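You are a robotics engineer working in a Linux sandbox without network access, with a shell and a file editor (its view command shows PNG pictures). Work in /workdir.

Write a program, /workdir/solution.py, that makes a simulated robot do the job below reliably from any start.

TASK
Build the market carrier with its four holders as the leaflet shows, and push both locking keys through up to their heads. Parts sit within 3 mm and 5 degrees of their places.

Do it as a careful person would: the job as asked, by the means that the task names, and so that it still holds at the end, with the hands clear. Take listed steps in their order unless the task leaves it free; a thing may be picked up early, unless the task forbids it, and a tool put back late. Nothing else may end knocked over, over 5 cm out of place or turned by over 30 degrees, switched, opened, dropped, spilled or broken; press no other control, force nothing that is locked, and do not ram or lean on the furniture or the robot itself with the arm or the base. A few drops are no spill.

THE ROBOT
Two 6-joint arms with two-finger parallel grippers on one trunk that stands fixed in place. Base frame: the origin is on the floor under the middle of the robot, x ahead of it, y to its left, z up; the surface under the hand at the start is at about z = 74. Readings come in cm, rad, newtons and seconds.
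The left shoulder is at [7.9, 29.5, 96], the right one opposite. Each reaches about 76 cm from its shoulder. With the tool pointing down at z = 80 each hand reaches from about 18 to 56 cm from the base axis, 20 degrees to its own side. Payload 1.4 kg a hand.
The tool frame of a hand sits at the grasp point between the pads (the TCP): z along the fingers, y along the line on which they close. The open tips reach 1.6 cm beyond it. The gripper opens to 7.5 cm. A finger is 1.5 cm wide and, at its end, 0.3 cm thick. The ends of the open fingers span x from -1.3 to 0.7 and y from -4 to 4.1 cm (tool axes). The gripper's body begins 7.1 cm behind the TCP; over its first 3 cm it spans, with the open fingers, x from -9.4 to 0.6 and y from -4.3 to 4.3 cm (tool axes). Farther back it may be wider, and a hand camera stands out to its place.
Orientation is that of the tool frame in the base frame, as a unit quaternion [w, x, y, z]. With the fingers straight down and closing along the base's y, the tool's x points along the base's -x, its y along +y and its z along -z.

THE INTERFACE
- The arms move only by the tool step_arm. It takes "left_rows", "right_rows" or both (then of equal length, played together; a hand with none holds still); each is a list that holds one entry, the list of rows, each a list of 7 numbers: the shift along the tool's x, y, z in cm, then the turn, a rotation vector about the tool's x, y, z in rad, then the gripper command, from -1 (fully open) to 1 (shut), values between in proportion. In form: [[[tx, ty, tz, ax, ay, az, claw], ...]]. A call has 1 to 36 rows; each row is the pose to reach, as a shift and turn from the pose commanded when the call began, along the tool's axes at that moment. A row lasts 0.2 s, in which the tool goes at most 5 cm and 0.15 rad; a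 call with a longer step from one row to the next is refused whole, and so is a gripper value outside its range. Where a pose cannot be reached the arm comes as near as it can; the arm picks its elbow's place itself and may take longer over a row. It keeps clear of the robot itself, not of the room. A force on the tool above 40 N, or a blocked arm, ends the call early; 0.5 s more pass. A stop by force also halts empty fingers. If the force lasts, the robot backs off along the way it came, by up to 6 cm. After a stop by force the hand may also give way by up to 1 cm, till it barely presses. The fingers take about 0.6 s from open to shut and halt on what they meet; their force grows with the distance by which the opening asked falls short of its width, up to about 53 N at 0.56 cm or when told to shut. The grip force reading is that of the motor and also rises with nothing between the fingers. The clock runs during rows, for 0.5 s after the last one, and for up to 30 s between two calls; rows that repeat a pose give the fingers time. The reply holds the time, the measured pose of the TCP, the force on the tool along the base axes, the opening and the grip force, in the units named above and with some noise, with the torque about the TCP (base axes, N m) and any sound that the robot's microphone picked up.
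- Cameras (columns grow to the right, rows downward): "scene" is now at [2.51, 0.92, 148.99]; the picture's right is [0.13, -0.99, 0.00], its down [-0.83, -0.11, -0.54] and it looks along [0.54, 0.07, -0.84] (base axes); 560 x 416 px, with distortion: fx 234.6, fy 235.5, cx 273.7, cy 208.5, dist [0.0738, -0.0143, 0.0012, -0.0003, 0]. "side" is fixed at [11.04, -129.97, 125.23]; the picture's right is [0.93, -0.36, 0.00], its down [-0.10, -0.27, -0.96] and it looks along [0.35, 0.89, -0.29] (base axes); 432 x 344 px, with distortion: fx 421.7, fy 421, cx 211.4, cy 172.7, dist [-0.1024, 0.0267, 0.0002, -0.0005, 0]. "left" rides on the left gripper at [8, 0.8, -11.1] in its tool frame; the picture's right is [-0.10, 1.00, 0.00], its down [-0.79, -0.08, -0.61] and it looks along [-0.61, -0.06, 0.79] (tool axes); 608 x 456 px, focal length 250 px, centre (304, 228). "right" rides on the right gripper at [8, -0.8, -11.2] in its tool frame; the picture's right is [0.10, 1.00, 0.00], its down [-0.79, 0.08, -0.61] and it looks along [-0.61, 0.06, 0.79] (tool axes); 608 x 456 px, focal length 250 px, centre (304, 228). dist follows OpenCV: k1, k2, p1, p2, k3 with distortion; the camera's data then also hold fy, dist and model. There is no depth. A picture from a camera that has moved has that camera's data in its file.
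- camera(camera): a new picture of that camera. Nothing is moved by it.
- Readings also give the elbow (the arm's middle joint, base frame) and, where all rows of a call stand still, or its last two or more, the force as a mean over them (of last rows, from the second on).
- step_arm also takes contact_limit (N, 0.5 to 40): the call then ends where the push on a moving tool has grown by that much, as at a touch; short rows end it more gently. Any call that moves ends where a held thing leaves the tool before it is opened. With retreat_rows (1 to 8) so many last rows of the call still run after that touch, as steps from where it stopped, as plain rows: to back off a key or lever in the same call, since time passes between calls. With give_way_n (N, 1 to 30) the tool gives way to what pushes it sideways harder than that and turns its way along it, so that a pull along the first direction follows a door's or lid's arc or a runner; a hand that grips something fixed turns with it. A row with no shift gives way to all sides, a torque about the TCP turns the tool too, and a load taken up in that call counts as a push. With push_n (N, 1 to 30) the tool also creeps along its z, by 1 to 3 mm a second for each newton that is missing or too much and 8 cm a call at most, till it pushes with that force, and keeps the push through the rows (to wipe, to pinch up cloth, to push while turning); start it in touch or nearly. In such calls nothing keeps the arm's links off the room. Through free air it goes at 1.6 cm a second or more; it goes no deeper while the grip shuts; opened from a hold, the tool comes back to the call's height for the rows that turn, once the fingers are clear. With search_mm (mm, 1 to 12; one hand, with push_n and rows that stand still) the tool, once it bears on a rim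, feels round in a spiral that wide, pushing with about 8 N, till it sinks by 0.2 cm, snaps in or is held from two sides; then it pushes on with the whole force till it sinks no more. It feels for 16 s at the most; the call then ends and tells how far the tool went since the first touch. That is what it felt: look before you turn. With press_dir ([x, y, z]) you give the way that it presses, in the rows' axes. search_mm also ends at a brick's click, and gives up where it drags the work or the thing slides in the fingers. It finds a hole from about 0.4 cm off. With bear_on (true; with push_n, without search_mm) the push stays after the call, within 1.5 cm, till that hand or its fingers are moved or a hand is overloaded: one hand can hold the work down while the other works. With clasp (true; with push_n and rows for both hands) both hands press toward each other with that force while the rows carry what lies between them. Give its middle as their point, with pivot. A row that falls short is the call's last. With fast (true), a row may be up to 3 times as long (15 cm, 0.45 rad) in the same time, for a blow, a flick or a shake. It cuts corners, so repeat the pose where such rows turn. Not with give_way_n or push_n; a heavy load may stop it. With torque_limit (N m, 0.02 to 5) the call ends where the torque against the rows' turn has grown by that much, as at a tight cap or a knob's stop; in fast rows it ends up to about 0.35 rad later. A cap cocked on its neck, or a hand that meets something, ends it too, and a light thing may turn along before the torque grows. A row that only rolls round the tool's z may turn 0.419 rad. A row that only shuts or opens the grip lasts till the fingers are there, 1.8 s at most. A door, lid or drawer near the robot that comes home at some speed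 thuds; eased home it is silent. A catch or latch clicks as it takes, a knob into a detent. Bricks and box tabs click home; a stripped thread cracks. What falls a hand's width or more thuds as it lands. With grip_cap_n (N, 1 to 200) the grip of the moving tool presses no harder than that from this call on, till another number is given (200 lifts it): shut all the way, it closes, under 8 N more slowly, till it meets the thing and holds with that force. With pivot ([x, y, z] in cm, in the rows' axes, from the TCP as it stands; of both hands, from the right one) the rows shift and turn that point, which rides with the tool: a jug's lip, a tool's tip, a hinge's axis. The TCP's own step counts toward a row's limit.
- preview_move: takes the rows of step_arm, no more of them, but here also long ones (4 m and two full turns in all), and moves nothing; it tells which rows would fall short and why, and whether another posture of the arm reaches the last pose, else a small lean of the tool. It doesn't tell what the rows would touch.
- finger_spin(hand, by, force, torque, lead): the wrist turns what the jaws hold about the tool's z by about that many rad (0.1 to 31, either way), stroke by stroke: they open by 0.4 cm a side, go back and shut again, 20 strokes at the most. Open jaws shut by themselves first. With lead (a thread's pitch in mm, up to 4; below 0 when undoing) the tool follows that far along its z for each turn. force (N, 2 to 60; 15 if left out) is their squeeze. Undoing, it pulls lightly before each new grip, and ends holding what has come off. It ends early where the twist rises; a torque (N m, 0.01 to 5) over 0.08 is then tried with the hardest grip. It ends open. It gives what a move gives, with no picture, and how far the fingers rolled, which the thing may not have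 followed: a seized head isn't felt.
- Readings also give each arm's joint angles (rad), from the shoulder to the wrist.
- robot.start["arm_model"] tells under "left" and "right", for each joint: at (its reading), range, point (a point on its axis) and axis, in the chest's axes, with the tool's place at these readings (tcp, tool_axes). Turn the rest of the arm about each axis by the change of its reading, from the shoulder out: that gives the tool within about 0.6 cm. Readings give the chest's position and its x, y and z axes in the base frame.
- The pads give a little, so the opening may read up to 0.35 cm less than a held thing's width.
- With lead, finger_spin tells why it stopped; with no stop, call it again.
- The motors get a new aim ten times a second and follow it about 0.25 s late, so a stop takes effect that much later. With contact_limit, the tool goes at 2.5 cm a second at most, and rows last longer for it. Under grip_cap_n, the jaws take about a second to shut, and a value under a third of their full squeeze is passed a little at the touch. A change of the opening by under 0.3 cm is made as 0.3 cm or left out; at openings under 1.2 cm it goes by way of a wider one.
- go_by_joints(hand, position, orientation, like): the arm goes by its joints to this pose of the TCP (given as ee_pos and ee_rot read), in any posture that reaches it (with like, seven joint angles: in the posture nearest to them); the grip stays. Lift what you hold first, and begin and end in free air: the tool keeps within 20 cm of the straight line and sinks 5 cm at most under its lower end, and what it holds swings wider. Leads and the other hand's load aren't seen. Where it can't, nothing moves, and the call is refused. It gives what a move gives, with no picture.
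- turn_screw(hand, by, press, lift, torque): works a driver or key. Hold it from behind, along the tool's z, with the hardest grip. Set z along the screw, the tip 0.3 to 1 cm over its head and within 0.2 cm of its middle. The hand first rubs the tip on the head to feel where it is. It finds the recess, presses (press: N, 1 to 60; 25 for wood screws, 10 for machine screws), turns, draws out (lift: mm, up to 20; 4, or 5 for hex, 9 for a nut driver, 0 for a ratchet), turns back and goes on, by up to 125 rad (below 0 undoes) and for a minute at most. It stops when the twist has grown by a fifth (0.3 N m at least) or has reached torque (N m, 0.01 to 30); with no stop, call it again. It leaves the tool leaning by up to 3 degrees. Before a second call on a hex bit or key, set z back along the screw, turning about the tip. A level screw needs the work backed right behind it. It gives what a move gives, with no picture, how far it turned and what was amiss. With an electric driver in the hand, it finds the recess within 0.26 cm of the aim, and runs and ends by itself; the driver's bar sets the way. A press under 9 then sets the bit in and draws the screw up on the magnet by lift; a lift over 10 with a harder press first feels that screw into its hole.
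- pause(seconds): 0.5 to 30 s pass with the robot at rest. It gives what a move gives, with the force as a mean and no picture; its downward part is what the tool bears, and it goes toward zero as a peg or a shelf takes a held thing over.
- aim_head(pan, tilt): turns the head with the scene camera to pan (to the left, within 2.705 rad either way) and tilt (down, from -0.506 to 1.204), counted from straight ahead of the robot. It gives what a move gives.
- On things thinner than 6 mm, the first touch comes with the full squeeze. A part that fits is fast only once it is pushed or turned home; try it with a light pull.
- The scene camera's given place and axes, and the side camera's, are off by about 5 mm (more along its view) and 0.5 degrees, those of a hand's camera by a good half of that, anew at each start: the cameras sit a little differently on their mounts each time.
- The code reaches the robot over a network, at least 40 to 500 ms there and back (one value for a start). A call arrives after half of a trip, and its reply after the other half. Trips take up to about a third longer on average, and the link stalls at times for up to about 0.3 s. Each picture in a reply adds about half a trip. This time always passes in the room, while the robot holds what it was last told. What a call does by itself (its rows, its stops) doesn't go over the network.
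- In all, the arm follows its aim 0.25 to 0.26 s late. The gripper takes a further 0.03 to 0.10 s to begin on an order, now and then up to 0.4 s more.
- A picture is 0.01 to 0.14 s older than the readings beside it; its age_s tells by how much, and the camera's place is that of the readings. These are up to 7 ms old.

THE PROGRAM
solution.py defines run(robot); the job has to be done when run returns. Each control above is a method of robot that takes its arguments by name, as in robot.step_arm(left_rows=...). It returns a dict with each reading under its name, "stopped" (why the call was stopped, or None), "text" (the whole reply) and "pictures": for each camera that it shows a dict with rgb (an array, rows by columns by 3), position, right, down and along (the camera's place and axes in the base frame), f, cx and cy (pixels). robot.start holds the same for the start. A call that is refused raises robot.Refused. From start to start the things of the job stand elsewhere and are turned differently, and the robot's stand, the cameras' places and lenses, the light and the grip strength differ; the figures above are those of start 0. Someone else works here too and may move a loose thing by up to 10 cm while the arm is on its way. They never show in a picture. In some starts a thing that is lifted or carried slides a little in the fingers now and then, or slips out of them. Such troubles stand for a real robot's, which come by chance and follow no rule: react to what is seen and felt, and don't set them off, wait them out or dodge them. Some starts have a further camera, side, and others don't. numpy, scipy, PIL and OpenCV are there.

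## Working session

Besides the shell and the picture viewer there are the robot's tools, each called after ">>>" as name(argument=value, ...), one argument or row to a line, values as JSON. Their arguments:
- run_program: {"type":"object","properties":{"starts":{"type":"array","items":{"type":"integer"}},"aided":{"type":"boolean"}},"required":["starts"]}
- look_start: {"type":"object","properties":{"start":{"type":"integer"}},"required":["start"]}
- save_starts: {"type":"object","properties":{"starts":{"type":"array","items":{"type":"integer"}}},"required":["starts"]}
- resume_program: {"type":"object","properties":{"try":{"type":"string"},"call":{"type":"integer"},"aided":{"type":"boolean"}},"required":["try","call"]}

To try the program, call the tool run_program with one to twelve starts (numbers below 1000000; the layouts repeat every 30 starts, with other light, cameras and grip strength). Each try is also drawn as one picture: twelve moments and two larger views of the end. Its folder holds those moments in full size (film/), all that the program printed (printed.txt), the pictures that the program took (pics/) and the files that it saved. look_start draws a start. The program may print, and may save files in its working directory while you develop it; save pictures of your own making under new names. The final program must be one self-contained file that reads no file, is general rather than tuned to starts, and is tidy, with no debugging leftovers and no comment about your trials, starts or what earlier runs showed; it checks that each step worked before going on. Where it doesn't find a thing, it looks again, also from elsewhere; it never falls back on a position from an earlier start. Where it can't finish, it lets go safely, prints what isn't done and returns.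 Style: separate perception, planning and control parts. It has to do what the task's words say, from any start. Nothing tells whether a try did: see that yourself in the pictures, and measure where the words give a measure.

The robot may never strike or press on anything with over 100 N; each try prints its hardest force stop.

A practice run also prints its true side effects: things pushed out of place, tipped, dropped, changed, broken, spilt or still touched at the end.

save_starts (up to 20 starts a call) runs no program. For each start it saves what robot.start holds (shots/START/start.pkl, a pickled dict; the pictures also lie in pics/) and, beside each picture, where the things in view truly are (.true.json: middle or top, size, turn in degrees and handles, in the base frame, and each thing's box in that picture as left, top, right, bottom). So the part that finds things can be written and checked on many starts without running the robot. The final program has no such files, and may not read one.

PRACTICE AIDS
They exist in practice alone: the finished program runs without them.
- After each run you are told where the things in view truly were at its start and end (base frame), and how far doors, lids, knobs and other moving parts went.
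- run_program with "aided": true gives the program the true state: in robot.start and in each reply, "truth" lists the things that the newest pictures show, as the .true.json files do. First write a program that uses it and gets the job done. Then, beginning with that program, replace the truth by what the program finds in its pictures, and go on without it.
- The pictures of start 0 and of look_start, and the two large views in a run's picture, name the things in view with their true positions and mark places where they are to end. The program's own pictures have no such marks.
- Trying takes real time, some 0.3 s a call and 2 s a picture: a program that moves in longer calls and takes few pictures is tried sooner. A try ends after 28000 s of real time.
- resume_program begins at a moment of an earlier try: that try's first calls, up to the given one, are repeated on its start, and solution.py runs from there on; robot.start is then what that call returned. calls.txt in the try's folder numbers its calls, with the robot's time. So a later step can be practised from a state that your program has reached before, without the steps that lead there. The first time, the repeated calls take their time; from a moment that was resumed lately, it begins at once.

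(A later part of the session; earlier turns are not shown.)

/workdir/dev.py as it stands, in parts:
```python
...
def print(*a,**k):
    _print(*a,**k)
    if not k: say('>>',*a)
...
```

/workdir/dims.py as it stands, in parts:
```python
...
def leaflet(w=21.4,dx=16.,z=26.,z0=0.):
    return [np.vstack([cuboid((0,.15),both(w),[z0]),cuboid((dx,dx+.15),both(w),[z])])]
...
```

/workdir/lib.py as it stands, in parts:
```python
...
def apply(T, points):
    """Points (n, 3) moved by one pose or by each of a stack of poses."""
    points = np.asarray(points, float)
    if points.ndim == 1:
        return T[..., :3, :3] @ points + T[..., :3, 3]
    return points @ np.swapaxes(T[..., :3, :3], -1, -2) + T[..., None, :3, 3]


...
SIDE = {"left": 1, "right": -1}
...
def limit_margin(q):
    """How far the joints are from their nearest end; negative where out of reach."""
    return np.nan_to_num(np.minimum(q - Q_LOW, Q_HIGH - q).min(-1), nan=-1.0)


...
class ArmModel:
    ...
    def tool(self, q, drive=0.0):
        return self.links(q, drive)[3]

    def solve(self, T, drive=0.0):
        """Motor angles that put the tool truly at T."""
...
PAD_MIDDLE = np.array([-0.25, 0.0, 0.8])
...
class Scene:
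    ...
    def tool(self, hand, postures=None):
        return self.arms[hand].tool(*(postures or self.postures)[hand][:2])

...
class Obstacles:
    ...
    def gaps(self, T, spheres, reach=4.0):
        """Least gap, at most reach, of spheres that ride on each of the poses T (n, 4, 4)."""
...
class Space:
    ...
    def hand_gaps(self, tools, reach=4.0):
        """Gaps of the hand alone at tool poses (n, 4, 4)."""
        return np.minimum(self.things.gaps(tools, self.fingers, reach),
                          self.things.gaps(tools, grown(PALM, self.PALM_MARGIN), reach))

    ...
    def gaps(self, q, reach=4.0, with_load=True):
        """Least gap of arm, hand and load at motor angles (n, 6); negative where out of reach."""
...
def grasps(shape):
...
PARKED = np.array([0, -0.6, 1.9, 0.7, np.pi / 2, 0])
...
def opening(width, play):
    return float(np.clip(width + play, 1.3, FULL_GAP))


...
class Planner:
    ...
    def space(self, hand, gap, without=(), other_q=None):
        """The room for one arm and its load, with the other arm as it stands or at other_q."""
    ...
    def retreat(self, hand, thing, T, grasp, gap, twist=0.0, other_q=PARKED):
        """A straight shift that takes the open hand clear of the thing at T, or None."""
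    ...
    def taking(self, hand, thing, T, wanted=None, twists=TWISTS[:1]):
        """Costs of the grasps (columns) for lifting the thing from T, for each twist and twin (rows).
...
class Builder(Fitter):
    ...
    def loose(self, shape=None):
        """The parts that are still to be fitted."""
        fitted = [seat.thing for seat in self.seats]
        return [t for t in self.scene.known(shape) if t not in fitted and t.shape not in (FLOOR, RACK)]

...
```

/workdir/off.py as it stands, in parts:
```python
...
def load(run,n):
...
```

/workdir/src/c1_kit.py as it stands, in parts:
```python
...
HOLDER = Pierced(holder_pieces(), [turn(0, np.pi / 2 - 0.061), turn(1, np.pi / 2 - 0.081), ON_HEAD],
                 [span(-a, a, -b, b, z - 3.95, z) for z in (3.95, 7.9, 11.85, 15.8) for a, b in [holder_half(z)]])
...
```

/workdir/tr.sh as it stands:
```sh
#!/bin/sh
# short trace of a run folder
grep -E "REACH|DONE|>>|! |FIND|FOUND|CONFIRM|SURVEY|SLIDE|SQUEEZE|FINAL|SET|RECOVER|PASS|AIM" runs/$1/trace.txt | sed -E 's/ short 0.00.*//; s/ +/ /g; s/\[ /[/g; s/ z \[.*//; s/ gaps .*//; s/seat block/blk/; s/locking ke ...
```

>>> run_program(
  starts=[17,19,21,22,23,24,28,29,40,41],
  aided=true,
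)

```text
start 17: the program ran to its end; ended at 1844 s after 1026 calls; force stops 0; side effects: none; picture: runs/028_start17/film.png
truly, at the start (base frame, cm): carrier floor middle [55.4, -3.0, 74.9], turned -91.0 degrees; long divider middle [54.7, -22.7, 77.4], turned 2.0 degrees; long divider middle [54.8, -26.9, 77.4], turned 2.0 degrees; long divider middle [54.9, -31.1, 77.4], turned 2.0 degrees; cross divider middle [55.1, -35.3, 77.0], turned 2.0 degrees; carrier upright middle [70.4, -38.3, 85.3], turned -173.0 degrees; locking key middle [34.1, 0.0, 74.9], turned 136.0 degrees; carrier upright middle [46.5, -48.5, 85.3], turned -96.0 degrees; locking key middle [33.9, -11.8, 74.9], turned 2.0 degrees; handle bar middle [40.8, -1.7, 74.8], turned -90.0 degrees; stall card middle [40.0, -29.4, 77.9], turned -88.0 degrees; seat block middle [46.3, 46.1, 75.6], turned 66.0 degrees; market holder middle [51.6, 33.5, 81.9], turned 18.0 degrees; seat block middle [38.6, 18.6, 75.6], turned -133.0 degrees; market holder middle [49.6, 18.5, 81.9], turned 177.0 degrees; seat block middle [63.8, 38.0, 75.6], turned -66.0 degrees
truly, at the end (base frame, cm): carrier floor middle [46.8, -2.5, 74.9], turned -95.0 degrees; long divider middle [56.2, -3.3, 77.4], turned 85.0 degrees; long divider middle [46.9, -2.6, 77.4], turned 85.0 degrees; long divider middle [37.5, -1.7, 77.4], turned 85.0 degrees; cross divider middle [46.9, -2.5, 77.8], turned -5.0 degrees; carrier upright middle [45.9, -14.3, 85.8], turned -95.0 degrees; locking key middle [47.7, 8.9, 96.2], turned 85.0 degrees; carrier upright middle [47.8, 9.2, 85.8], turned -95.0 degrees; locking key middle [45.9, -14.0, 96.2], turned -95.0 degrees; handle bar middle [46.8, -2.5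, 94.4], turned -95.0 degrees; stall card middle [46.8, -2.4, 96.7], turned -94.0 degrees; market holder middle [51.2, -8.4, 83.7], turned -5.0 degrees; seat block middle [51.3, -8.5, 76.4], turned -95.0 degrees; market holder middle [52.2, 2.7, 83.7], turned 176.0 degrees; seat block middle [42.3, 3.5, 76.4], turned 85.0 degrees; market holder middle [41.3, -7.6, 83.7], turned -5.0 degrees
calls 1026 t 1844.2

start 19: the program ran to its end; ended at 1622 s after 889 calls; force stops 0; side effects: none; picture: runs/028_start19/film.png
truly, at the start (base frame, cm): carrier floor middle [53.4, 6.1, 74.9], turned -94.0 degrees; long divider middle [49.8, -14.3, 77.4], turned 0.0 degrees; long divider middle [49.8, -18.5, 77.4], turned 0.0 degrees; long divider middle [49.8, -22.7, 77.4], turned 0.0 degrees; cross divider middle [49.8, -26.9, 77.0], turned 0.0 degrees; carrier upright middle [63.7, -24.6, 85.3], turned 3.0 degrees; locking key middle [37.3, 39.5, 74.9], turned 88.0 degrees; carrier upright middle [67.6, -19.2, 85.3], turned 30.0 degrees; locking key middle [28.6, -7.7, 74.9], turned -4.0 degrees; handle bar middle [36.5, 6.1, 74.8], turned -97.0 degrees; stall card middle [35.0, -20.6, 77.9], turned -90.0 degrees; seat block middle [28.4, 18.0, 75.6], turned 163.0 degrees; market holder middle [46.9, 46.4, 81.9], turned 160.0 degrees; seat block middle [33.6, 26.8, 75.6], turned 108.0 degrees; market holder middle [45.1, 33.0, 81.9], turned 3.0 degrees; seat block middle [34.6, 47.4, 75.6], turned 170.0 degrees
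truly, at the end (base frame, cm): carrier floor middle [46.1, 5.1, 74.9], turned -95.0 degrees; long divider middle [55.5, 4.3, 77.4], turned 85.0 degrees; long divider middle [46.1, 5.1, 77.4], turned 85.0 degrees; long divider middle [36.7, 5.9, 77.4], turned 85.0 degrees; cross divider middle [46.1, 5.1, 77.8], turned -5.0 degrees; carrier upright middle [45.1, -6.7, 85.8], turned 85.0 degrees; locking key middle [45.1, -6.4, 96.1], turned -95.0 degrees; carrier upright middle [47.0, 16.9, 85.8], turned 85.0 degrees; locking key middle [47.0, 16.5, 96.2], turned 85.0 degrees; handle bar middle [46.0, 5.1, 94.4], turned -95.0 degrees; stall card middle [46.0, 5.1, 96.7], turned -94.0 degrees; seat block middle [50.6, -0.9, 76.4], turned 85.0 degrees; market holder middle [40.7, 0.1, 83.7], turned -5.0 degrees; seat block middle [51.5, 10.2, 76.4], turned -95.0 degrees; market holder middle [50.4, -0.9, 83.7], turned -5.0 degrees; seat block middle [40.6, -0.1, 76.4], turned 85.0 degrees
Mishap: a thing was not where it had been
calls 889 t 1622.0

start 21: the program ran to its end; ended at 1481 s after 834 calls; force stops 0; side effects: none; picture: runs/028_start21/film.png
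truly, at the start (base frame, cm): carrier floor middle [50.9, 3.3, 74.9], turned -94.0 degrees; long divider middle [50.3, -16.8, 77.4], turned 0.0 degrees; long divider middle [50.3, -21.0, 77.4], turned 0.0 degrees; long divider middle [50.3, -25.2, 77.4], turned 0.0 degrees; cross divider middle [50.4, -29.4, 77.0], turned 0.0 degrees; carrier upright middle [27.5, -13.4, 85.3], turned 49.0 degrees; locking key middle [28.7, 17.9, 74.9], turned 14.0 degrees; carrier upright middle [30.4, -31.0, 85.3], turned -167.0 degrees; locking key middle [29.4, -4.2, 74.9], turned -132.0 degrees; handle bar middle [35.6, 1.5, 74.8], turned -90.0 degrees; stall card middle [35.5, -23.2, 77.9], turned -90.0 degrees; seat block middle [38.5, 25.6, 75.6], turned -103.0 degrees; market holder middle [48.5, 44.6, 81.9], turned -91.0 degrees; seat block middle [38.3, 35.6, 75.6], turned 69.0 degrees; market holder middle [47.0, 26.4, 81.9], turned -2.0 degrees; seat block middle [32.9, 47.5, 75.6], turned 87.0 degrees
truly, at the end (base frame, cm): carrier floor middle [46.2, 2.2, 74.9], turned -95.0 degrees; long divider middle [55.6, 1.5, 77.4], turned 85.0 degrees; long divider middle [46.3, 2.2, 77.4], turned 85.0 degrees; long divider middle [36.9, 3.0, 77.4], turned 85.0 degrees; cross divider middle [46.3, 2.2, 77.8], turned -5.0 degrees; carrier upright middle [47.2, 14.0, 85.8], turned 85.0 degrees; locking key middle [47.1, 13.7, 96.1], turned 85.0 degrees; carrier upright middle [45.3, -9.5, 85.8], turned -95.0 degrees; locking key middle [45.3, -9.2, 96.2], turned -95.0 degrees; handle bar middle [46.2, 2.3, 94.4], turned -95.0 degrees; stall card middle [46.2, 2.2, 96.7], turned -94.0 degrees; seat block middle [41.7, 8.2, 76.4], turned -95.0 degrees; market holder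 middle [40.8, -2.8, 83.7], turned 176.0 degrees; seat block middle [50.8, -3.8, 76.4], turned 85.0 degrees; market holder middle [50.7, -3.6, 83.7], turned -5.0 degrees; seat block middle [40.8, -2.9, 76.4], turned -95.0 degrees
Mishap: a thing was not where it had been
calls 834 t 1481.2

start 22: the program ran to its end; ended at 1667 s after 934 calls; force stops 0; side effects: none; picture: runs/028_start22/film.png
truly, at the start (base frame, cm): carrier floor middle [46.0, 1.3, 74.9], turned -90.0 degrees; long divider middle [47.5, -17.7, 77.4], turned -1.0 degrees; long divider middle [47.4, -21.9, 77.4], turned -1.0 degrees; long divider middle [47.3, -26.1, 77.4], turned -1.0 degrees; cross divider middle [47.2, -30.3, 77.0], turned -1.0 degrees; carrier upright middle [49.7, -46.1, 85.3], turned -178.0 degrees; locking key middle [25.8, 13.6, 74.9], turned 91.0 degrees; carrier upright middle [39.0, -42.9, 85.3], turned 127.0 degrees; locking key middle [24.8, -13.2, 74.9], turned 88.0 degrees; handle bar middle [30.6, 1.5, 74.8], turned -90.0 degrees; stall card middle [32.5, -23.7, 77.9], turned -91.0 degrees; seat block middle [23.1, 28.6, 75.6], turned 115.0 degrees; market holder middle [31.6, 47.4, 81.9], turned 117.0 degrees; seat block middle [38.0, 36.0, 75.6], turned -113.0 degrees; market holder middle [40.2, 25.2, 81.9], turned 3.0 degrees; seat block middle [48.7, 46.5, 75.6], turned -87.0 degrees
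truly, at the end (base frame, cm): carrier floor middle [45.9, 1.1, 74.9], turned -90.0 degrees; long divider middle [55.4, 1.0, 77.4], turned 90.0 degrees; long divider middle [46.0, 1.2, 77.4], turned 90.0 degrees; long divider middle [36.6, 1.3, 77.4], turned 90.0 degrees; cross divider middle [46.0, 1.2, 77.8], turned -1.0 degrees; carrier upright middle [45.8, -10.6, 85.8], turned -90.0 degrees; locking key middle [45.8, -10.3, 96.2], turned -90.0 degrees; carrier upright middle [46.0, 13.0, 85.8], turned 90.0 degrees; locking key middle [46.0, 12.7, 96.1], turned 90.0 degrees; handle bar middle [45.9, 1.2, 94.4], turned -90.0 degrees; stall card middle [46.0, 1.1, 96.7], turned -90.0 degrees; seat block middle [51.0, 6.7, 76.4], turned -91.0 degrees; market holder middle [40.9, 6.8, 83.7], turned -1.0 degrees; seat block middle [41.0, 6.8, 76.4], turned -90.0 degrees; market holder middle [50.8, 6.7, 83.7], turned 0.0 degrees; seat block middle [40.9, -4.4, 76.4], turned 89.0 degrees
Mishap: the right arm fell short
Mishap: a long divider stands askew
calls 934 t 1666.8

start 23: the program ran to its end; ended at 1864 s after 965 calls; force stops 0; side effects: none; picture: runs/028_start23/film.png
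truly, at the start (base frame, cm): carrier floor middle [51.4, 0.2, 74.9], turned -85.0 degrees; long divider middle [51.8, -18.6, 77.4], turned -2.0 degrees; long divider middle [51.7, -22.8, 77.4], turned -2.0 degrees; long divider middle [51.5, -27.0, 77.4], turned -2.0 degrees; cross divider middle [51.4, -31.2, 77.0], turned -2.0 degrees; carrier upright middle [29.2, -24.9, 85.3], turned 108.0 degrees; locking key middle [29.4, -7.1, 74.9], turned -177.0 degrees; carrier upright middle [67.7, -24.5, 85.3], turned 95.0 degrees; locking key middle [26.9, 5.0, 74.9], turned -114.0 degrees; handle bar middle [35.6, 1.5, 74.8], turned -90.0 degrees; stall card middle [36.8, -24.5, 77.9], turned -92.0 degrees; seat block middle [37.4, 21.6, 75.6], turned -96.0 degrees; market holder middle [45.6, 39.6, 81.9], turned -164.0 degrees; seat block middle [31.1, 36.6, 75.6], turned -145.0 degrees; market holder middle [47.0, 24.9, 81.9], turned 0.0 degrees; seat block middle [34.2, 47.6, 75.6], turned 152.0 degrees
truly, at the end (base frame, cm): carrier floor middle [46.4, -0.5, 74.9], turned -87.0 degrees; long divider middle [55.8, -0.1, 77.4], turned 93.0 degrees; long divider middle [46.3, -0.5, 77.4], turned 93.0 degrees; long divider middle [37.0, -0.9, 77.4], turned 93.0 degrees; cross divider middle [46.4, -0.5, 77.8], turned 2.0 degrees; carrier upright middle [45.8, 11.3, 85.8], turned 93.0 degrees; locking key middle [46.9, -11.9, 96.1], turned -87.0 degrees; carrier upright middle [46.9, -12.2, 85.8], turned 93.0 degrees; locking key middle [45.8, 11.0, 96.1], turned 93.0 degrees; handle bar middle [46.3, -0.4, 94.4], turned -87.0 degrees; stall card middle [46.4, -0.4, 96.7], turned -87.0 degrees; seat block middle [41.1, 4.9, 76.4], turned -87.0 degrees;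 market holder middle [51.5, -5.7, 83.7], turned -177.0 degrees; seat block middle [51.6, -5.8, 76.4], turned -87.0 degrees; market holder middle [50.9, 5.3, 83.7], turned 2.0 degrees; seat block middle [51.1, 5.3, 76.4], turned 92.0 degrees
Mishap: the right arm was stopped
Mishap: a long divider stands askew
Mishap: the stall card was not where it had been
calls 965 t 1863.4

start 24: the program ran to its end; ended at 1817 s after 935 calls; force stops 0; side effects: none; picture: runs/028_start24/film.png
truly, at the start (base frame, cm): carrier floor middle [56.4, -1.5, 74.9], turned -94.0 degrees; long divider middle [55.3, -23.9, 77.4], turned 3.0 degrees; long divider middle [55.5, -28.1, 77.4], turned 3.0 degrees; long divider middle [55.8, -32.3, 77.4], turned 3.0 degrees; cross divider middle [56.0, -36.5, 77.0], turned 3.0 degrees; carrier upright middle [32.3, -36.0, 85.3], turned 91.0 degrees; locking key middle [34.3, -27.1, 74.9], turned -27.0 degrees; carrier upright middle [49.7, -20.3, 85.3], turned -120.0 degrees; locking key middle [33.0, -4.8, 74.9], turned -35.0 degrees; handle bar middle [40.1, -4.1, 74.8], turned -91.0 degrees; stall card middle [40.8, -31.0, 77.9], turned -87.0 degrees; seat block middle [42.8, 18.2, 75.6], turned -95.0 degrees; market holder middle [51.9, 33.2, 81.9], turned -11.0 degrees; seat block middle [38.0, 42.2, 75.6], turned 45.0 degrees; market holder middle [52.2, 19.3, 81.9], turned -1.0 degrees; seat block middle [42.1, 28.2, 75.6], turned -72.0 degrees
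truly, at the end (base frame, cm): carrier floor middle [46.1, -1.5, 74.9], turned -92.0 degrees; long divider middle [36.7, -1.1, 77.4], turned 88.0 degrees; long divider middle [55.5, -1.9, 77.4], turned 88.0 degrees; long divider middle [46.1, -1.5, 77.4], turned 88.0 degrees; cross divider middle [46.2, -1.5, 77.8], turned -2.0 degrees; carrier upright middle [46.5, 10.3, 85.8], turned 88.0 degrees; locking key middle [45.7, -12.9, 96.1], turned -92.0 degrees; carrier upright middle [45.6, -13.2, 85.8], turned -92.0 degrees; locking key middle [46.5, 10.0, 96.2], turned 88.0 degrees; handle bar middle [46.1, -1.4, 94.4], turned -92.0 degrees; stall card middle [46.1, -1.5, 96.7], turned -92.0 degrees; seat block middle [50.9, -7.3, 76.4], turned -93.0 degrees; market holder middle [50.8, -7.2, 83.7], turned -3.0 degrees; seat block middle [40.9, -6.9, 76.4], turned -92.0 degrees; market holder middle [51.2, 3.9, 83.7], turned -2.0 degrees; seat block middle [41.4, 4.3, 76.4], turned -92.0 degrees
Mishap: the long divider's seat is out of reach
Mishap: a thing was not where it had been
calls 935 t 1816.6

start 28: the program ran to its end; ended at 1704 s after 949 calls; force stops 0; side effects: none; picture: runs/028_start28/film.png
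truly, at the start (base frame, cm): carrier floor middle [45.3, 1.7, 74.9], turned -89.0 degrees; long divider middle [44.8, -19.3, 77.4], turned 0.0 degrees; long divider middle [44.8, -23.5, 77.4], turned 0.0 degrees; long divider middle [44.8, -27.7, 77.4], turned 0.0 degrees; cross divider middle [44.8, -31.9, 77.0], turned 0.0 degrees; carrier upright middle [47.6, -44.1, 85.3], turned -163.0 degrees; locking key middle [24.2, 1.0, 74.9], turned 79.0 degrees; carrier upright middle [50.3, -14.8, 85.3], turned 106.0 degrees; locking key middle [23.6, -20.8, 74.9], turned -117.0 degrees; handle bar middle [30.1, -0.6, 74.8], turned -92.0 degrees; stall card middle [30.0, -25.6, 77.9], turned -90.0 degrees; seat block middle [32.7, 20.7, 75.6], turned 60.0 degrees; market holder middle [43.0, 37.8, 81.9], turned -134.0 degrees; seat block middle [30.9, 36.3, 75.6], turned -85.0 degrees; market holder middle [41.7, 24.1, 81.9], turned 0.0 degrees; seat block middle [28.9, 48.4, 75.6], turned 140.0 degrees
truly, at the end (base frame, cm): carrier floor middle [45.3, 1.7, 74.9], turned -89.0 degrees; long divider middle [54.8, 1.8, 77.4], turned 91.0 degrees; long divider middle [45.4, 1.7, 77.4], turned 91.0 degrees; long divider middle [36.0, 1.5, 77.4], turned 91.0 degrees; cross divider middle [45.4, 1.6, 77.8], turned 1.0 degrees; carrier upright middle [45.4, -10.1, 85.8], turned -89.0 degrees; locking key middle [45.1, 13.2, 96.1], turned 91.0 degrees; carrier upright middle [45.1, 13.5, 85.8], turned 91.0 degrees; locking key middle [45.4, -9.8, 96.2], turned -90.0 degrees; handle bar middle [45.2, 1.7, 94.4], turned 91.0 degrees; stall card middle [45.3, 1.7, 96.7], turned -89.0 degrees; seat block middle [40.4, -4.0, 76.4], turned -89.0 degrees; market holder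 middle [50.2, -3.8, 83.7], turned -180.0 degrees; seat block middle [40.2, 7.2, 76.4], turned 91.0 degrees; market holder middle [50.1, 7.3, 83.7], turned 1.0 degrees; seat block middle [50.2, 7.3, 76.4], turned 91.0 degrees
Mishap: the long divider's seat is out of reach
calls 949 t 1704.3

start 29: the program ran to its end; ended at 1569 s after 718 calls; force stops 0; side effects: none; picture: runs/028_start29/film.png
truly, at the start (base frame, cm): carrier floor middle [56.0, -3.5, 74.9], turned -90.0 degrees; long divider middle [52.6, -22.2, 77.4], turned 4.0 degrees; long divider middle [52.9, -26.4, 77.4], turned 4.0 degrees; long divider middle [53.2, -30.6, 77.4], turned 4.0 degrees; cross divider middle [53.5, -34.8, 77.0], turned 4.0 degrees; carrier upright middle [70.1, -45.1, 85.3], turned -107.0 degrees; locking key middle [43.2, 21.0, 74.9], turned -98.0 degrees; carrier upright middle [42.4, -48.0, 85.3], turned -47.0 degrees; locking key middle [34.1, -14.6, 74.9], turned 78.0 degrees; handle bar middle [40.6, -3.5, 74.8], turned -90.0 degrees; stall card middle [38.3, -29.5, 77.9], turned -86.0 degrees; seat block middle [33.9, 3.9, 75.6], turned 23.0 degrees; market holder middle [40.7, 41.5, 81.9], turned -112.0 degrees; seat block middle [68.9, 28.7, 75.6], turned 124.0 degrees; market holder middle [53.2, 19.0, 81.9], turned -2.0 degrees; seat block middle [51.4, 34.8, 75.6], turned -113.0 degrees
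truly, at the end (base frame, cm): carrier floor middle [46.7, -1.6, 74.9], turned -93.0 degrees; long divider middle [56.1, -2.0, 77.4], turned 87.0 degrees; long divider middle [37.3, -1.1, 77.4], turned 87.0 degrees; long divider middle [46.7, -1.5, 77.4], turned 87.0 degrees; cross divider middle [46.6, -1.5, 77.8], turned -3.0 degrees; carrier upright middle [70.1, -45.1, 85.3], turned -107.0 degrees; locking key middle [43.2, 21.0, 74.9], turned -98.0 degrees; carrier upright middle [42.4, -48.0, 85.3], turned -47.0 degrees; locking key middle [57.7, 32.7, 74.9], turned 89.0 degrees; handle bar middle [32.9, -43.2, 74.8], turned 92.0 degrees; stall card middle [38.2, -29.6, 77.9], turned -86.0 degrees; seat block middle [51.9, 3.8, 76.4], turned 87.0 degrees; market holder middle [41.5, -6.8, 83.7], turned 178.0 degrees; seat block middle [42.0, 4.3, 76.4], turned 87.0 degrees; market holder middle [51.8, 3.9, 83.7], turned -3.0 degrees; seat block middle [41.4, -6.9, 76.4], turned 87.0 degrees
Mishap: the left arm was stopped
Mishap: no clear path for the left arm
Mishap: no clear path for the left arm
Mishap: no way to take the holder
Mishap: no way to take the holder
Mishap: no clear path for the left arm
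Mishap: no clear path for the left arm
Mishap: no way to take the holder
Mishap: no way to take the holder
Not finished: no way to take the holder. Still to be fitted: holder, upright, upright, handle bar, locking key, locking key, stall card.
calls 718 t 1569.2

start 40: the program ran to its end; ended at 1780 s after 985 calls; force stops 0; side effects: none; picture: runs/028_start40/film.png
truly, at the start (base frame, cm): carrier floor middle [53.5, 4.4, 74.9], turned 93.0 degrees; long divider middle [49.2, -14.2, 77.4], turned -1.0 degrees; long divider middle [49.1, -18.4, 77.4], turned -1.0 degrees; long divider middle [49.1, -22.6, 77.4], turned -1.0 degrees; cross divider middle [49.0, -26.8, 77.0], turned -1.0 degrees; carrier upright middle [27.4, -22.0, 85.3], turned -146.0 degrees; locking key middle [31.9, 31.7, 74.9], turned -107.0 degrees; carrier upright middle [51.8, -41.8, 85.3], turned -26.0 degrees; locking key middle [37.8, -7.8, 74.9], turned 125.0 degrees; handle bar middle [30.7, 4.4, 74.8], turned -83.0 degrees; stall card middle [34.3, -20.2, 77.9], turned -91.0 degrees; seat block middle [29.5, 43.8, 75.6], turned 37.0 degrees; market holder middle [45.6, 41.4, 81.9], turned -4.0 degrees; seat block middle [68.6, 33.8, 75.6], turned -101.0 degrees; market holder middle [42.2, 28.8, 81.9], turned 1.0 degrees; seat block middle [37.9, 54.4, 75.6], turned 60.0 degrees
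truly, at the end (base frame, cm): carrier floor middle [47.4, 4.2, 74.9], turned 93.0 degrees; long divider middle [56.8, 4.6, 77.4], turned -87.0 degrees; long divider middle [47.4, 4.2, 77.4], turned 93.0 degrees; long divider middle [38.0, 3.7, 77.4], turned 93.0 degrees; cross divider middle [47.4, 4.2, 77.8], turned 3.0 degrees; carrier upright middle [46.8, 15.9, 85.8], turned -87.0 degrees; locking key middle [46.8, 15.6, 96.1], turned 93.0 degrees; carrier upright middle [48.0, -7.6, 85.8], turned 93.0 degrees; locking key middle [47.9, -7.3, 96.1], turned -87.0 degrees; handle bar middle [47.4, 4.1, 94.4], turned -87.0 degrees; stall card middle [47.3, 4.1, 96.7], turned -88.0 degrees; seat block middle [52.6, -1.2, 76.4], turned 93.0 degrees; market holder middle [52.5, -1.2, 83.7], turned 3.0 degrees; seat block middle [42.7, -1.6, 76.4], turned -87.0 degrees; market holder middle [51.9, 9.9, 83.7], turned 2.0 degrees; seat block middle [52.1, 10.0, 76.4], turned -87.0 degrees
Mishap: a thing was not where it had been
calls 985 t 1779.8

start 41: the program ran to its end; ended at 1788 s after 1003 calls; force stops 0; side effects: none; picture: runs/028_start41/film.png
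truly, at the start (base frame, cm): carrier floor middle [57.2, -6.4, 74.9], turned -90.0 degrees; long divider middle [54.8, -24.3, 77.4], turned 0.0 degrees; long divider middle [54.8, -28.5, 77.4], turned 0.0 degrees; long divider middle [54.8, -32.7, 77.4], turned 0.0 degrees; cross divider middle [54.8, -36.9, 77.0], turned 0.0 degrees; carrier upright middle [34.9, -32.8, 85.3], turned 151.0 degrees; locking key middle [34.5, 5.6, 74.9], turned -158.0 degrees; carrier upright middle [69.8, -33.5, 85.3], turned 166.0 degrees; locking key middle [41.0, 15.2, 74.9], turned -78.0 degrees; handle bar middle [41.2, -3.7, 74.8], turned -92.0 degrees; stall card middle [40.0, -30.6, 77.9], turned -90.0 degrees; seat block middle [39.3, 31.0, 75.6], turned 42.0 degrees; market holder middle [51.7, 31.9, 81.9], turned 0.0 degrees; market holder middle [53.0, 14.6, 81.9], turned -2.0 degrees; seat block middle [43.6, 22.5, 75.6], turned -22.0 degrees; market holder middle [65.3, 18.6, 81.9], turned 15.0 degrees
truly, at the end (base frame, cm): carrier floor middle [46.2, -7.1, 74.9], turned -93.0 degrees; long divider middle [55.6, -7.6, 77.4], turned 87.0 degrees; long divider middle [36.8, -6.7, 77.4], turned 87.0 degrees; long divider middle [46.2, -7.2, 77.4], turned 87.0 degrees; cross divider middle [46.2, -7.2, 77.8], turned -3.0 degrees; carrier upright middle [46.7, 4.7, 85.8], turned 87.0 degrees; locking key middle [46.7, 4.4, 96.2], turned 87.0 degrees; carrier upright middle [45.6, -18.9, 85.8], turned -93.0 degrees; locking key middle [45.6, -18.6, 96.1], turned -93.0 degrees; handle bar middle [46.1, -7.1, 94.4], turned -93.0 degrees; stall card middle [46.2, -7.1, 96.7], turned -93.0 degrees; seat block middle [51.5, -1.8, 76.4], turned 87.0 degrees; market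 holder middle [51.4, -1.9, 83.7], turned -3.0 degrees; seat block middle [41.5, -1.2, 76.4], turned 87.0 degrees; market holder middle [50.7, -12.9, 83.7], turned -3.0 degrees; seat block middle [40.9, -12.4, 76.4], turned -93.0 degrees
Mishap: the right arm was stopped
calls 1003 t 1787.9
```

```bash
cd /workdir && ./tr.sh 028_start29 140 | grep -v "ok1$" | tail -42; for s in 22 23 41; do echo "== $s"; ./tr.sh 028_start$s 150 | grep -v "ok1$\|^SQUEEZE\| key \|SET .*up1$"; done
```

```text
#564 holder [53.2 23.2 87.6] left c0.54 w0.7 [4.2 -0.7 13.2]
#639 holder [76.7 25.4 82.5] left c4.45 w3.1 [2.6 3.2 8.5]
 ! 655 stopped in row 7 (left hand): the held thing left the tool; the commanded pose is now the measured one {'heard': 'thud', 'stopped in 
>> Mishap: the left arm was stopped
RECOVER #655
FIND #656 holder [77.2 14.7 73.8]
 AIM #659 left [59. 24. 104.]
 CONFIRM? holder [66.2 8.1 78.2] up [-1. 0. 0.08]
 CONFIRMED True
 FOUND [59.4 12.1 77.5] up0.1
SLIDE shove [3.3 3. 0. ]
#677 holder [60.6 13.2 77.7] left c0.64 w0.0 [0.2 1.1 1.2]
>> Mishap: no clear path for the left arm
RECOVER #678
SLIDE shove [3.3 3. 0. ]
#679 holder [59.2 11.8 77.9] left c0.39 w0.0 [0.1 -0.3 0.7]
>> Mishap: no clear path for the left arm
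RECOVER #680
>> Mishap: no way to take the holder
RECOVER #681
>> Mishap: no way to take the holder
RECOVER #682
SLIDE shove [2.3 3.9 0. ]
#683 holder [60.8 12.7 77.6] left c1.03 w0.0 [0.4 0.8 1.5]
>> Mishap: no clear path for the left arm
RECOVER #684
SLIDE shove [3.3 3. 0. ]
#685 holder [60.5 12.9 77.7] left c1.78 w0.0 [0.3 0.8 1.1]
>> Mishap: no clear path for the left arm
RECOVER #686
>> Mishap: no way to take the holder
RECOVER #687
SLIDE shove [-3.8 -6.5 0. ]
#688 holder [62.6 15.5 78.2] left c0.78 w0.0 [-0. 4.5 1.8]
FIND #700 holder [59.5 12.1 77.5]
 CONFIRM? holder [66.1 4. 78.2] up [-1. 0. 0.08]
 CONFIRMED True
 FOUND [58.3 5.3 77.5] up0.1
>> Mishap: no way to take the holder
>> Not finished: no way to take the holder. Still to be fitted: holder, upright, upright, handle bar, key, locking key, stall card.
>> calls 718 t 1569.2

== 22

SURVEY #41 missing [] off [] least seen [(7, 'block'), (7, 'block')]
#169 blk [23.6 1.5 76.9] right c1.10 w4.4 [0. 0. 2.1]
 ! 179 None {'right hand out of reach, approached as far as the arm can': "row 1 (row 1: the arm would meet the robot's body; short by 1.7 cm and 0.03
>> Mishap: the right arm fell short
RECOVER #179
 AIM #181 right [35. -31. 116.]
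>> Mishap: a long stands askew
RECOVER #318
#611 upright [38.3 -43.6 94. ] right c1.63 w1.4 [0. 0. 20.]
 AIM #840 left [39. 8. 100.] ok97.2]
FINAL ['key', 'locking key'] upr[0.0 0.0 0.0|-0.0 0.2 0.1] upr[0.0 0.0 -0.0|-0.0 0.0 0.1] bar[0.8 0.5 0.4|0.3 0.0 0.0] key[1.5 0.2 0.3|-4.6 -3.4 1.9] 
FINAL [] upr[0.0 -0.0 -0.0|0.0 0.1 -0.1] upr[0.0 0.0 -0.0|0.0 0.0 0.0] bar[0.7 0.7 0.4|0.3 0.0 0.0] key[2.6 -0.3 -0.2|2.4 -0.6 -0.6] key[-0.3 0.3 0.7|
>> calls 934 t 1666.8

== 23

SURVEY #41 missing [] off [] least seen [(4, 'block'), (6, 'g key')]
SLIDE [45. 0.3 74. ]
#67 carrier floor [43.5 -6.5 76.7] right c0.32 w4.3 [-5.6 8.7 2. ]
#85 blk [29.8 23.1 76.8] right c1.73 w5.3 [0. 0. 2.4]
 ! 97 stopped in row 7 (right hand): the held thing left the tool; the commanded pose is now the measured one {'stopped in row 7 (right hand)': 'the h
>> Mishap: the right arm was stopped
RECOVER #97
FIND #98 blk [29.7 23.8 74. ]
 AIM #101 right [35. -30. 116.]
 AIM #103 left [28. 27. 99.]
 CONFIRM? blk [29.9 23. 75.6] up [0. 0. 1.]
 CONFIRMED True
 FOUND [29.9 23.1 74. ] up1.0
>> Mishap: a long stands askew
RECOVER #311
#387 long [52.6 -27. 79.2] right c0.66 w0.8 [1.6 0. 3.7]
#898 stall card [36.8 -25.2 78.8] right c1.73 w0.2 [0. 0. 2.8]
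FIND #906 stall card [37.1 -24.7 75.6]
 FOUND [37.1 -24.7 75.6] up1.0
>> Mishap: the stall card was not where it had been
RECOVER #910
FINAL [] upr[0.0 -0.0 -0.0|-0.0 0.2 -0.0] upr[0.0 0.0 -0.0|0.0 0.1 -0.0] bar[0.5 0.3 0.6|0.2 0.0 0.1] key[0.1 -0.3 0.2|-0.0 -0.3 0.1] key[-0.2 0.2 0.3
>> calls 965 t 1863.4

== 41

SURVEY #40 missing [] off ['carrier upright 0.9', 'market holder 0.8'] least seen [(6, 'block'), (6, 'g key')]
SLIDE [45. -5.8 74. ]
#94 carrier floor [49. -12. 76.7] right c0.38 w4.3 [-5.6 8.7 2. ]
#421 cross [52.3 -35.6 78.8] right c1.22 w0.7 [2.6 0. 3. ]
 ! 438 stopped in row 6 (right hand): the held thing left the tool; the commanded pose is now the measured one {'stopped in row 6 (right hand)': 'the 
>> Mishap: the right arm was stopped
RECOVER #438
FIND #439 cross [55.5 -34.5 76.6]
 AIM #442 right [57. -28. 102.]
 CONFIRM? cross [55.1 -35.8 78.4] up [0. 0.03 1. ]
 CONFIRMED True [54.4, -36.3, 78.4] -4.0 0 [76.4, 80.4]
 FOUND [55. -35.9 76.3] up1.0
#492 holder [54.2 10.9 87.4] right c1.21 w0.7 [-4.2 -1.8 13.2]
 AIM #510 right [55. -14. 98.]
#617 holder [74.8 43.6 82.5] left c4.31 w3.1 [2.6 3.2 8.5]
#922 stall card [40.3 -32.2 80.1] right c2.30 w0.2 [1.8 0. 3.9] ok3
FINAL [] upr[0.0 0.0 -0.0|-0.2 0.2 0.1] upr[-0.0 0.0 0.0|-0.1 0.2 -0.0] bar[-0.2 0.4 0.5|-0.4 0.1 0.1] key[0.7 0.6 0.3|-0.1 0.0 0.0] key[0.5 0.2 0.3|0
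>> calls 1003 t 1787.9
```

View /workdir/runs/028_start29/film.png

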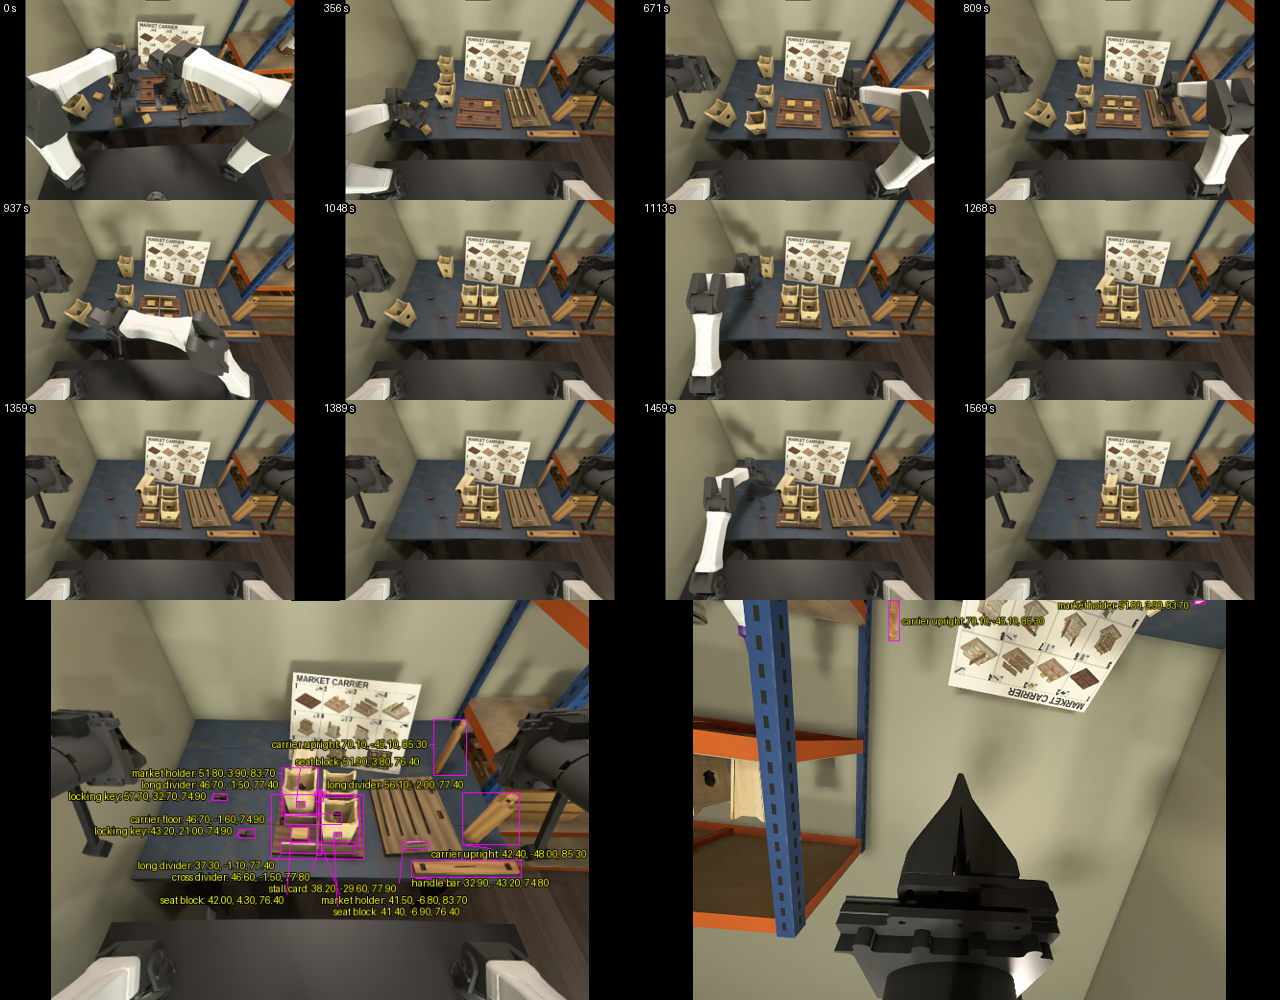

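```bash
cd /workdir && cat > t.py <<'E'
from off import *
import time
x=load('028_start29',677); P=x.planner; th=x.loose(HOLDER)[0]; T=th.local; print(T,x.stock.leaflet[:3,3])
G=grasps(HOLDER)
for hand in SIDE:
    c=P.taking(hand,th,T); print(hand,np.sort(c.ravel())[:5])
for tw in HOLDER.twins:
    tools=T@tw@G.poses; q=x.scene.arms['left'].solve(tools); m=limit_margin(q)
    for i in np.flatnonzero(m>0):
        sp=P.space('left',opening(G.widths[i],1.5),[th],PARKED); g=sp.gaps(q[i],1.5)[0]
        if g>-1.5: print(apply(G.poses[i],PAD_MIDDLE),G.widths[i].round(1),tools[i][:3,2],'m %.2f gap %.2f hand %.2f'%(m[i],g,sp.hand_gaps(tools[i:i+1])[0]),P.retreat('left',th,T@tw,G.poses[i],opening(G.widths[i],1.5)) is not None)
print([(tuple(apply(G.poses[i],PAD_MIDDLE).round(1).tolist()),G.poses[i][:3,2].round(1).tolist()) for i in np.flatnonzero(G.widths>5)][:40])
x=load('028_start29',639); th=x.loose(HOLDER)[0]
L=pickle.load(open('runs/028_start29/log.pkl','rb'))
for l in L:
    if 650<=l[0]<=656 and l[1]=='left': Tt=x.scene.arms['left'].tool(l[3]); print(l[0],Tt[:3,3],Tt[:3,2],l[5],l[6])
E
python3 t.py; sed -n '/^def holder_half/,/^def upright_pieces/p' src/c1_kit.py
```

```text
[[ 0.07  0.5   0.86 59.42]
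 [-0.04  0.86 -0.5  12.12]
 [-1.    0.    0.08 77.51]
 [ 0.    0.    0.    1.  ]] [ 72.27 -11.05  73.9 ]
left [inf inf inf inf inf]
right [inf inf inf inf inf]
[-2.8  0.   3. ] 6.5 [ 0.78 -0.45 -0.43] m 0.86 gap -1.43 hand -1.43 False
[-2.8  0.   3. ] 6.5 [ 0.66 -0.38 -0.65] m 1.16 gap -1.16 hand -1.16 False
[-2.8  0.   3. ] 6.5 [ 0.49 -0.29 -0.82] m 0.73 gap -1.12 hand -1.12 False
[-2.8  0.   5. ] 6.8 [ 0.78 -0.45 -0.43] m 0.92 gap -1.16 hand -1.16 False
[-2.8  0.   5. ] 6.8 [ 0.66 -0.38 -0.65] m 1.04 gap -0.62 hand -0.62 False
[-2.8  0.   5. ] 6.8 [ 0.49 -0.29 -0.82] m 0.53 gap -0.03 hand -0.03 False
[2.8 0.  3. ] 6.5 [ 0.78 -0.45 -0.43] m 0.86 gap -1.43 hand -1.43 False
[2.8 0.  3. ] 6.5 [ 0.66 -0.38 -0.65] m 1.16 gap -1.16 hand -1.16 False
[2.8 0.  3. ] 6.5 [ 0.49 -0.29 -0.82] m 0.73 gap -1.12 hand -1.12 False
[2.8 0.  5. ] 6.8 [ 0.78 -0.45 -0.43] m 0.92 gap -1.16 hand -1.16 False
[2.8 0.  5. ] 6.8 [ 0.66 -0.38 -0.65] m 1.04 gap -0.62 hand -0.62 False
[2.8 0.  5. ] 6.8 [ 0.49 -0.29 -0.82] m 0.53 gap -0.03 hand -0.03 False
[((-2.8, 0.0, 3.0), [0.0, 0.0, 1.0]), ((-2.8, 0.0, 3.0), [-0.3, 0.0, 1.0]), ((-2.8, 0.0, 3.0), [-0.5, 0.0, 0.9]), ((-2.8, 0.0, 3.0), [0.9, 0.0, -0.5]), ((-2.8, 0.0, 3.0), [1.0, 0.0, -0.3]), ((-2.8, 0.0, 3.0), [1.0, 0.0, -0.0]), ((-2.8, 0.0, 3.0), [1.0, 0.0, 0.3]), ((-2.8, 0.0, 3.0), [0.9, 0.0, 0.5]), ((-2.8, 0.0, 3.0), [0.7, 0.0, 0.7]), ((-2.8, 0.0, 3.0), [0.5, 0.0, 0.9]), ((-2.8, 0.0, 3.0), [0.3, 0.0, 1.0]), ((-2.8, 0.0, 3.0), [0.0, 0.0, 1.0]), ((-2.8, 0.0, 3.0), [0.3, 0.0, 1.0]), ((-2.8, 0.0, 3.0), [0.5, 0.0, 0.9]), ((-2.8, 0.0, 3.0), [0.7, 0.0, 0.7]), ((-2.8, 0.0, 3.0), [0.9, 0.0, 0.5]), ((-2.8, 0.0, 3.0), [1.0, 0.0, 0.3]), ((-2.8, 0.0, 3.0), [1.0, 0.0, 0.0]), ((-2.8, 0.0, 3.0), [-1.0, 0.0, -0.0]), ((-2.8, 0.0, 3.0), [-0.7, 0.0, 0.7]), ((-2.8, 0.0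, 3.0), [-0.5, 0.0, 0.9]), ((-2.8, 0.0, 3.0), [-0.3, 0.0, 1.0]), ((-2.8, 0.0, 5.0), [0.0, 0.0, 1.0]), ((-2.8, 0.0, 5.0), [-0.3, 0.0, 1.0]), ((-2.8, 0.0, 5.0), [0.9, 0.0, -0.5]), ((-2.8, 0.0, 5.0), [1.0, 0.0, -0.3]), ((-2.8, 0.0, 5.0), [1.0, 0.0, -0.0]), ((-2.8, 0.0, 5.0), [1.0, 0.0, 0.3]), ((-2.8, 0.0, 5.0), [0.9, 0.0, 0.5]), ((-2.8, 0.0, 5.0), [0.7, 0.0, 0.7]), ((-2.8, 0.0, 5.0), [0.5, 0.0, 0.9]), ((-2.8, 0.0, 5.0), [0.3, 0.0, 1.0]), ((-2.8, 0.0, 5.0), [0.0, 0.0, 1.0]), ((-2.8, 0.0, 5.0), [0.3, 0.0, 1.0]), ((-2.8, 0.0, 5.0), [0.5, 0.0, 0.9]), ((-2.8, 0.0, 5.0), [0.7, 0.0, 0.7]), ((-2.8, 0.0, 5.0), [0.9, 0.0, 0.5]), ((-2.8, 0.0, 5.0), [1.0, 0.0, 0.3]), ((-2.8, 0.0, 5.0), [1.0, 0.0, 0.0]), ((-2.8, 0.0, 5.0), [-0.5, 0.0, 0.9])]
650 [76.59 25.11 82.12] [ 0.96 -0.09 -0.26] [-10.1   0.4   2.6] 4.61
651 [76.66 25.1  82.18] [ 0.96 -0.09 -0.26] [-8.3  1.1  4.1] 4.61
652 [76.68 25.1  82.2 ] [ 0.96 -0.09 -0.25] [-7.4  1.5  2. ] 2.99
653 [76.59 25.2  85.44] [ 0.96 -0.08 -0.27] [ 6.7 -0.5 -4.5] 2.99
656 [73.15 18.03 99.33] [ 0.97 -0.08 -0.24] [-0.1  0.3 -3.7] 0.0
def holder_half(z):
    """Outer half length and half width of a holder at this height."""
    return np.array([3.53 + 0.081 * z, 3.09 + 0.061 * z])


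def holder_pieces():
    """Four tapering walls, each with a notch in its top and bottom edge."""
    wall, top, pieces = 0.71, 15.8, []
    for axis, inset, notches in [(1, 0.0, [(1.7, 1.2, 2.95, 0.0), (2.66, 14.5, 4.19, top)]),
                                 (0, wall, [(0.9, 1.5, 2.2, 0.0), (1.65, 14.7, 2.98, top)])]:
        def end(z):
            return holder_half(z)[1 - axis] - inset, z

        outlines = [[(k * end(z)[0], z) for k in (-1, 1) for _, z, _, _ in notches]]
        outlines += [[(k * s, z) for s, z in [(s0, z0), end(z0), end(z1), (s1, z1)]]
                     for k in (-1, 1) for s0, z0, s1, z1 in notches]
        for side, outline in itertools.product((-1, 1), outlines):
            corners = np.array([(side * (holder_half(z)[axis] - d), s, z) for s, z in outline for d in (0, wall)])
            pieces.append(corners[:, [axis, 1 - axis, 2]])
    return pieces


def upright_pieces():
```

```bash
cd /workdir && for s in 22 23; do grep -n "stands askew" -B9 runs/028_start$s/trace.txt | cut -c1-120; grep "stands askew" -A16 runs/028_start$s/trace.txt | grep "REACH\|held\| at "| cut -c1-120; done; grep -h "DONE long" -B1 runs/02[78]*/trace.txt | grep -v "^--" | paste - - | sed -E 's/.*#[0-9]+ (\[[^]]*\]).*DONE long divider tries ([0-9]+) short [0-9.]+/\1 \2/' | awk '{print}' | sort -t'|' -k2 -n | cut -c1-100 | sed -n '1,5p;42,60p'
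```

```text
183-    o126r 44/61 fl 85/108 #307 [2.7 -2.1 17.6|-11.5 -3.5 -0.6]  
184-    o127l 57/82 fl 233/270 #308 [3.2 -2.0 17.7|-11.4 -3.8 -0.6]  
185-    start #310 [4.1 -3.9 19.9|-11.9 -3.8 -0.7]  
186-    o128r 31/42 fl 68/101 #312 [4.4 1.8 -0.6|0.5 -0.8 -0.7]  
187-    o129l 29/41 fl 177/202 #313 [2.1 1.5 -0.5|0.1 -0.4 -0.4]  
188-    worked True #313 [2.1 1.5 -0.5|0.1 -0.4 -0.4]  F[-6. -3.  5.]
189-    o130r 57/87 fl 134/184 #317 [-0.0 -0.0 -0.0|-0.1 0.1 0.0]  
190-    o131l 81/93 fl 214/243 #318 [-0.5 -1.8 0.3|-10.8 -0.1 -0.0]  
191-  DONE long divider tries 1 short 0.00 [55.1, 1.3, 77.4] 90.0 10 [75.0, 79.8]
192:>> Mishap: a long divider stands askew
REACH #321 t603 long divider [55.  -1.3 79.1] right c1.98 w0.8 [-1.6  0.   3.7] z [ 0.1  0.7 -0.7]
    at [-0.9 0.4 0.3|-0.2 -0.3 -0.1]
    held [-0.7 0.1 -0.1|-0.6 -0.7 0.9] gap 0.68
181-    o124l 35/48 fl 232/255 #302 [-1.3 0.4 1.9|0.4 0.8 1.4]  
182-    worked False #302 [-1.3 0.4 1.9|0.4 0.8 1.4]  F[-2. -1.  4.]
183-    start #302 [-1.3 0.4 1.9|0.4 0.8 1.4]  
184-    o125r 30/42 fl 91/105 #305 [0.0 0.3 1.8|-0.7 0.0 0.6]  
185-    o126l 41/47 fl 228/250 #306 [0.3 0.3 1.3|-0.8 0.2 0.5]  
186-    worked True #306 [0.3 0.3 1.3|-0.8 0.2 0.5]  F[8. 0. 4.]
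187-    o127r 75/85 fl 134/170 #310 [2.6 0.4 -0.7|-8.5 -0.6 -0.2]  
188-    o128l 91/100 fl 205/224 #311 [0.6 0.1 0.1|-8.6 -0.2 -0.0]  
189-  DONE long divider tries 1 short 0.00 [55.4, 0.0, 77.4] 93.0 10 [75.0, 79.8]
190:>> Mishap: a long divider stands askew
REACH #314 t670 long divider [55.3 -2.3 79. ] right c2.44 w0.8 [-1.6  0.   3.7] z [ 0.1  0.7 -0.7]
    at [0.4 0.1 -0.7|-0.2 -0.1 0.0]
    held [-0.4 -0.1 0.7|0.1 0.1 0.1] gap 0.65
[-0.5 -1.8 0.3|-10.8 -0.1 -0.0] 1 [55.1, 1.3, 77.4] 90.0 10 [75.0, 79.8]
[0.6 0.1 0.1|-8.6 -0.2 -0.0] 1 [55.4, 0.0, 77.4] 93.0 10 [75.0, 79.8]
[-0.2 -0.4 -0.1|-0.7 -0.2 0.0] 1 [46.4, -0.2, 77.4] 88.0 0 [75.0, 79.8]
[-0.2 -0.2 -0.1|-0.6 -0.1 -0.0] 1 [46.3, -0.5, 77.4] 93.0 0 [75.0, 79.8]
[-0.2 -0.3 0.1|-0.6 -0.1 -0.0] 1 [36.7, -1.1, 77.4] 88.0 0 [75.0, 79.8]
[-0.2 0.2 0.1|0.4 -0.2 -0.0] 1 [46.0, 1.1, 77.4] 89.0 0 [75.0, 79.8]
[-0.2 0.3 0.1|0.4 -0.2 0.0] 1 [36.8, -0.1, 77.4] 86.0 0 [75.0, 79.8]
[-0.3 0.2 0.1|0.4 -0.1 0.0] 1 [36.5, 5.3, 77.4] 87.0 0 [75.0, 79.8]
[-0.2 0.1 -0.0|0.5 -0.1 -0.0] 1 [45.9, 4.8, 77.4] 87.0 0 [75.0, 79.8]
[-0.5 0.4 0.0|0.5 -0.0 -0.0] 1 [54.7, 1.7, 77.4] 91.0 0 [75.0, 79.8]
[-0.4 -0.0 -0.0|0.6 -0.2 0.1] 1 [55.8, -0.1, 77.4] 93.0 0 [75.0, 79.8]
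```

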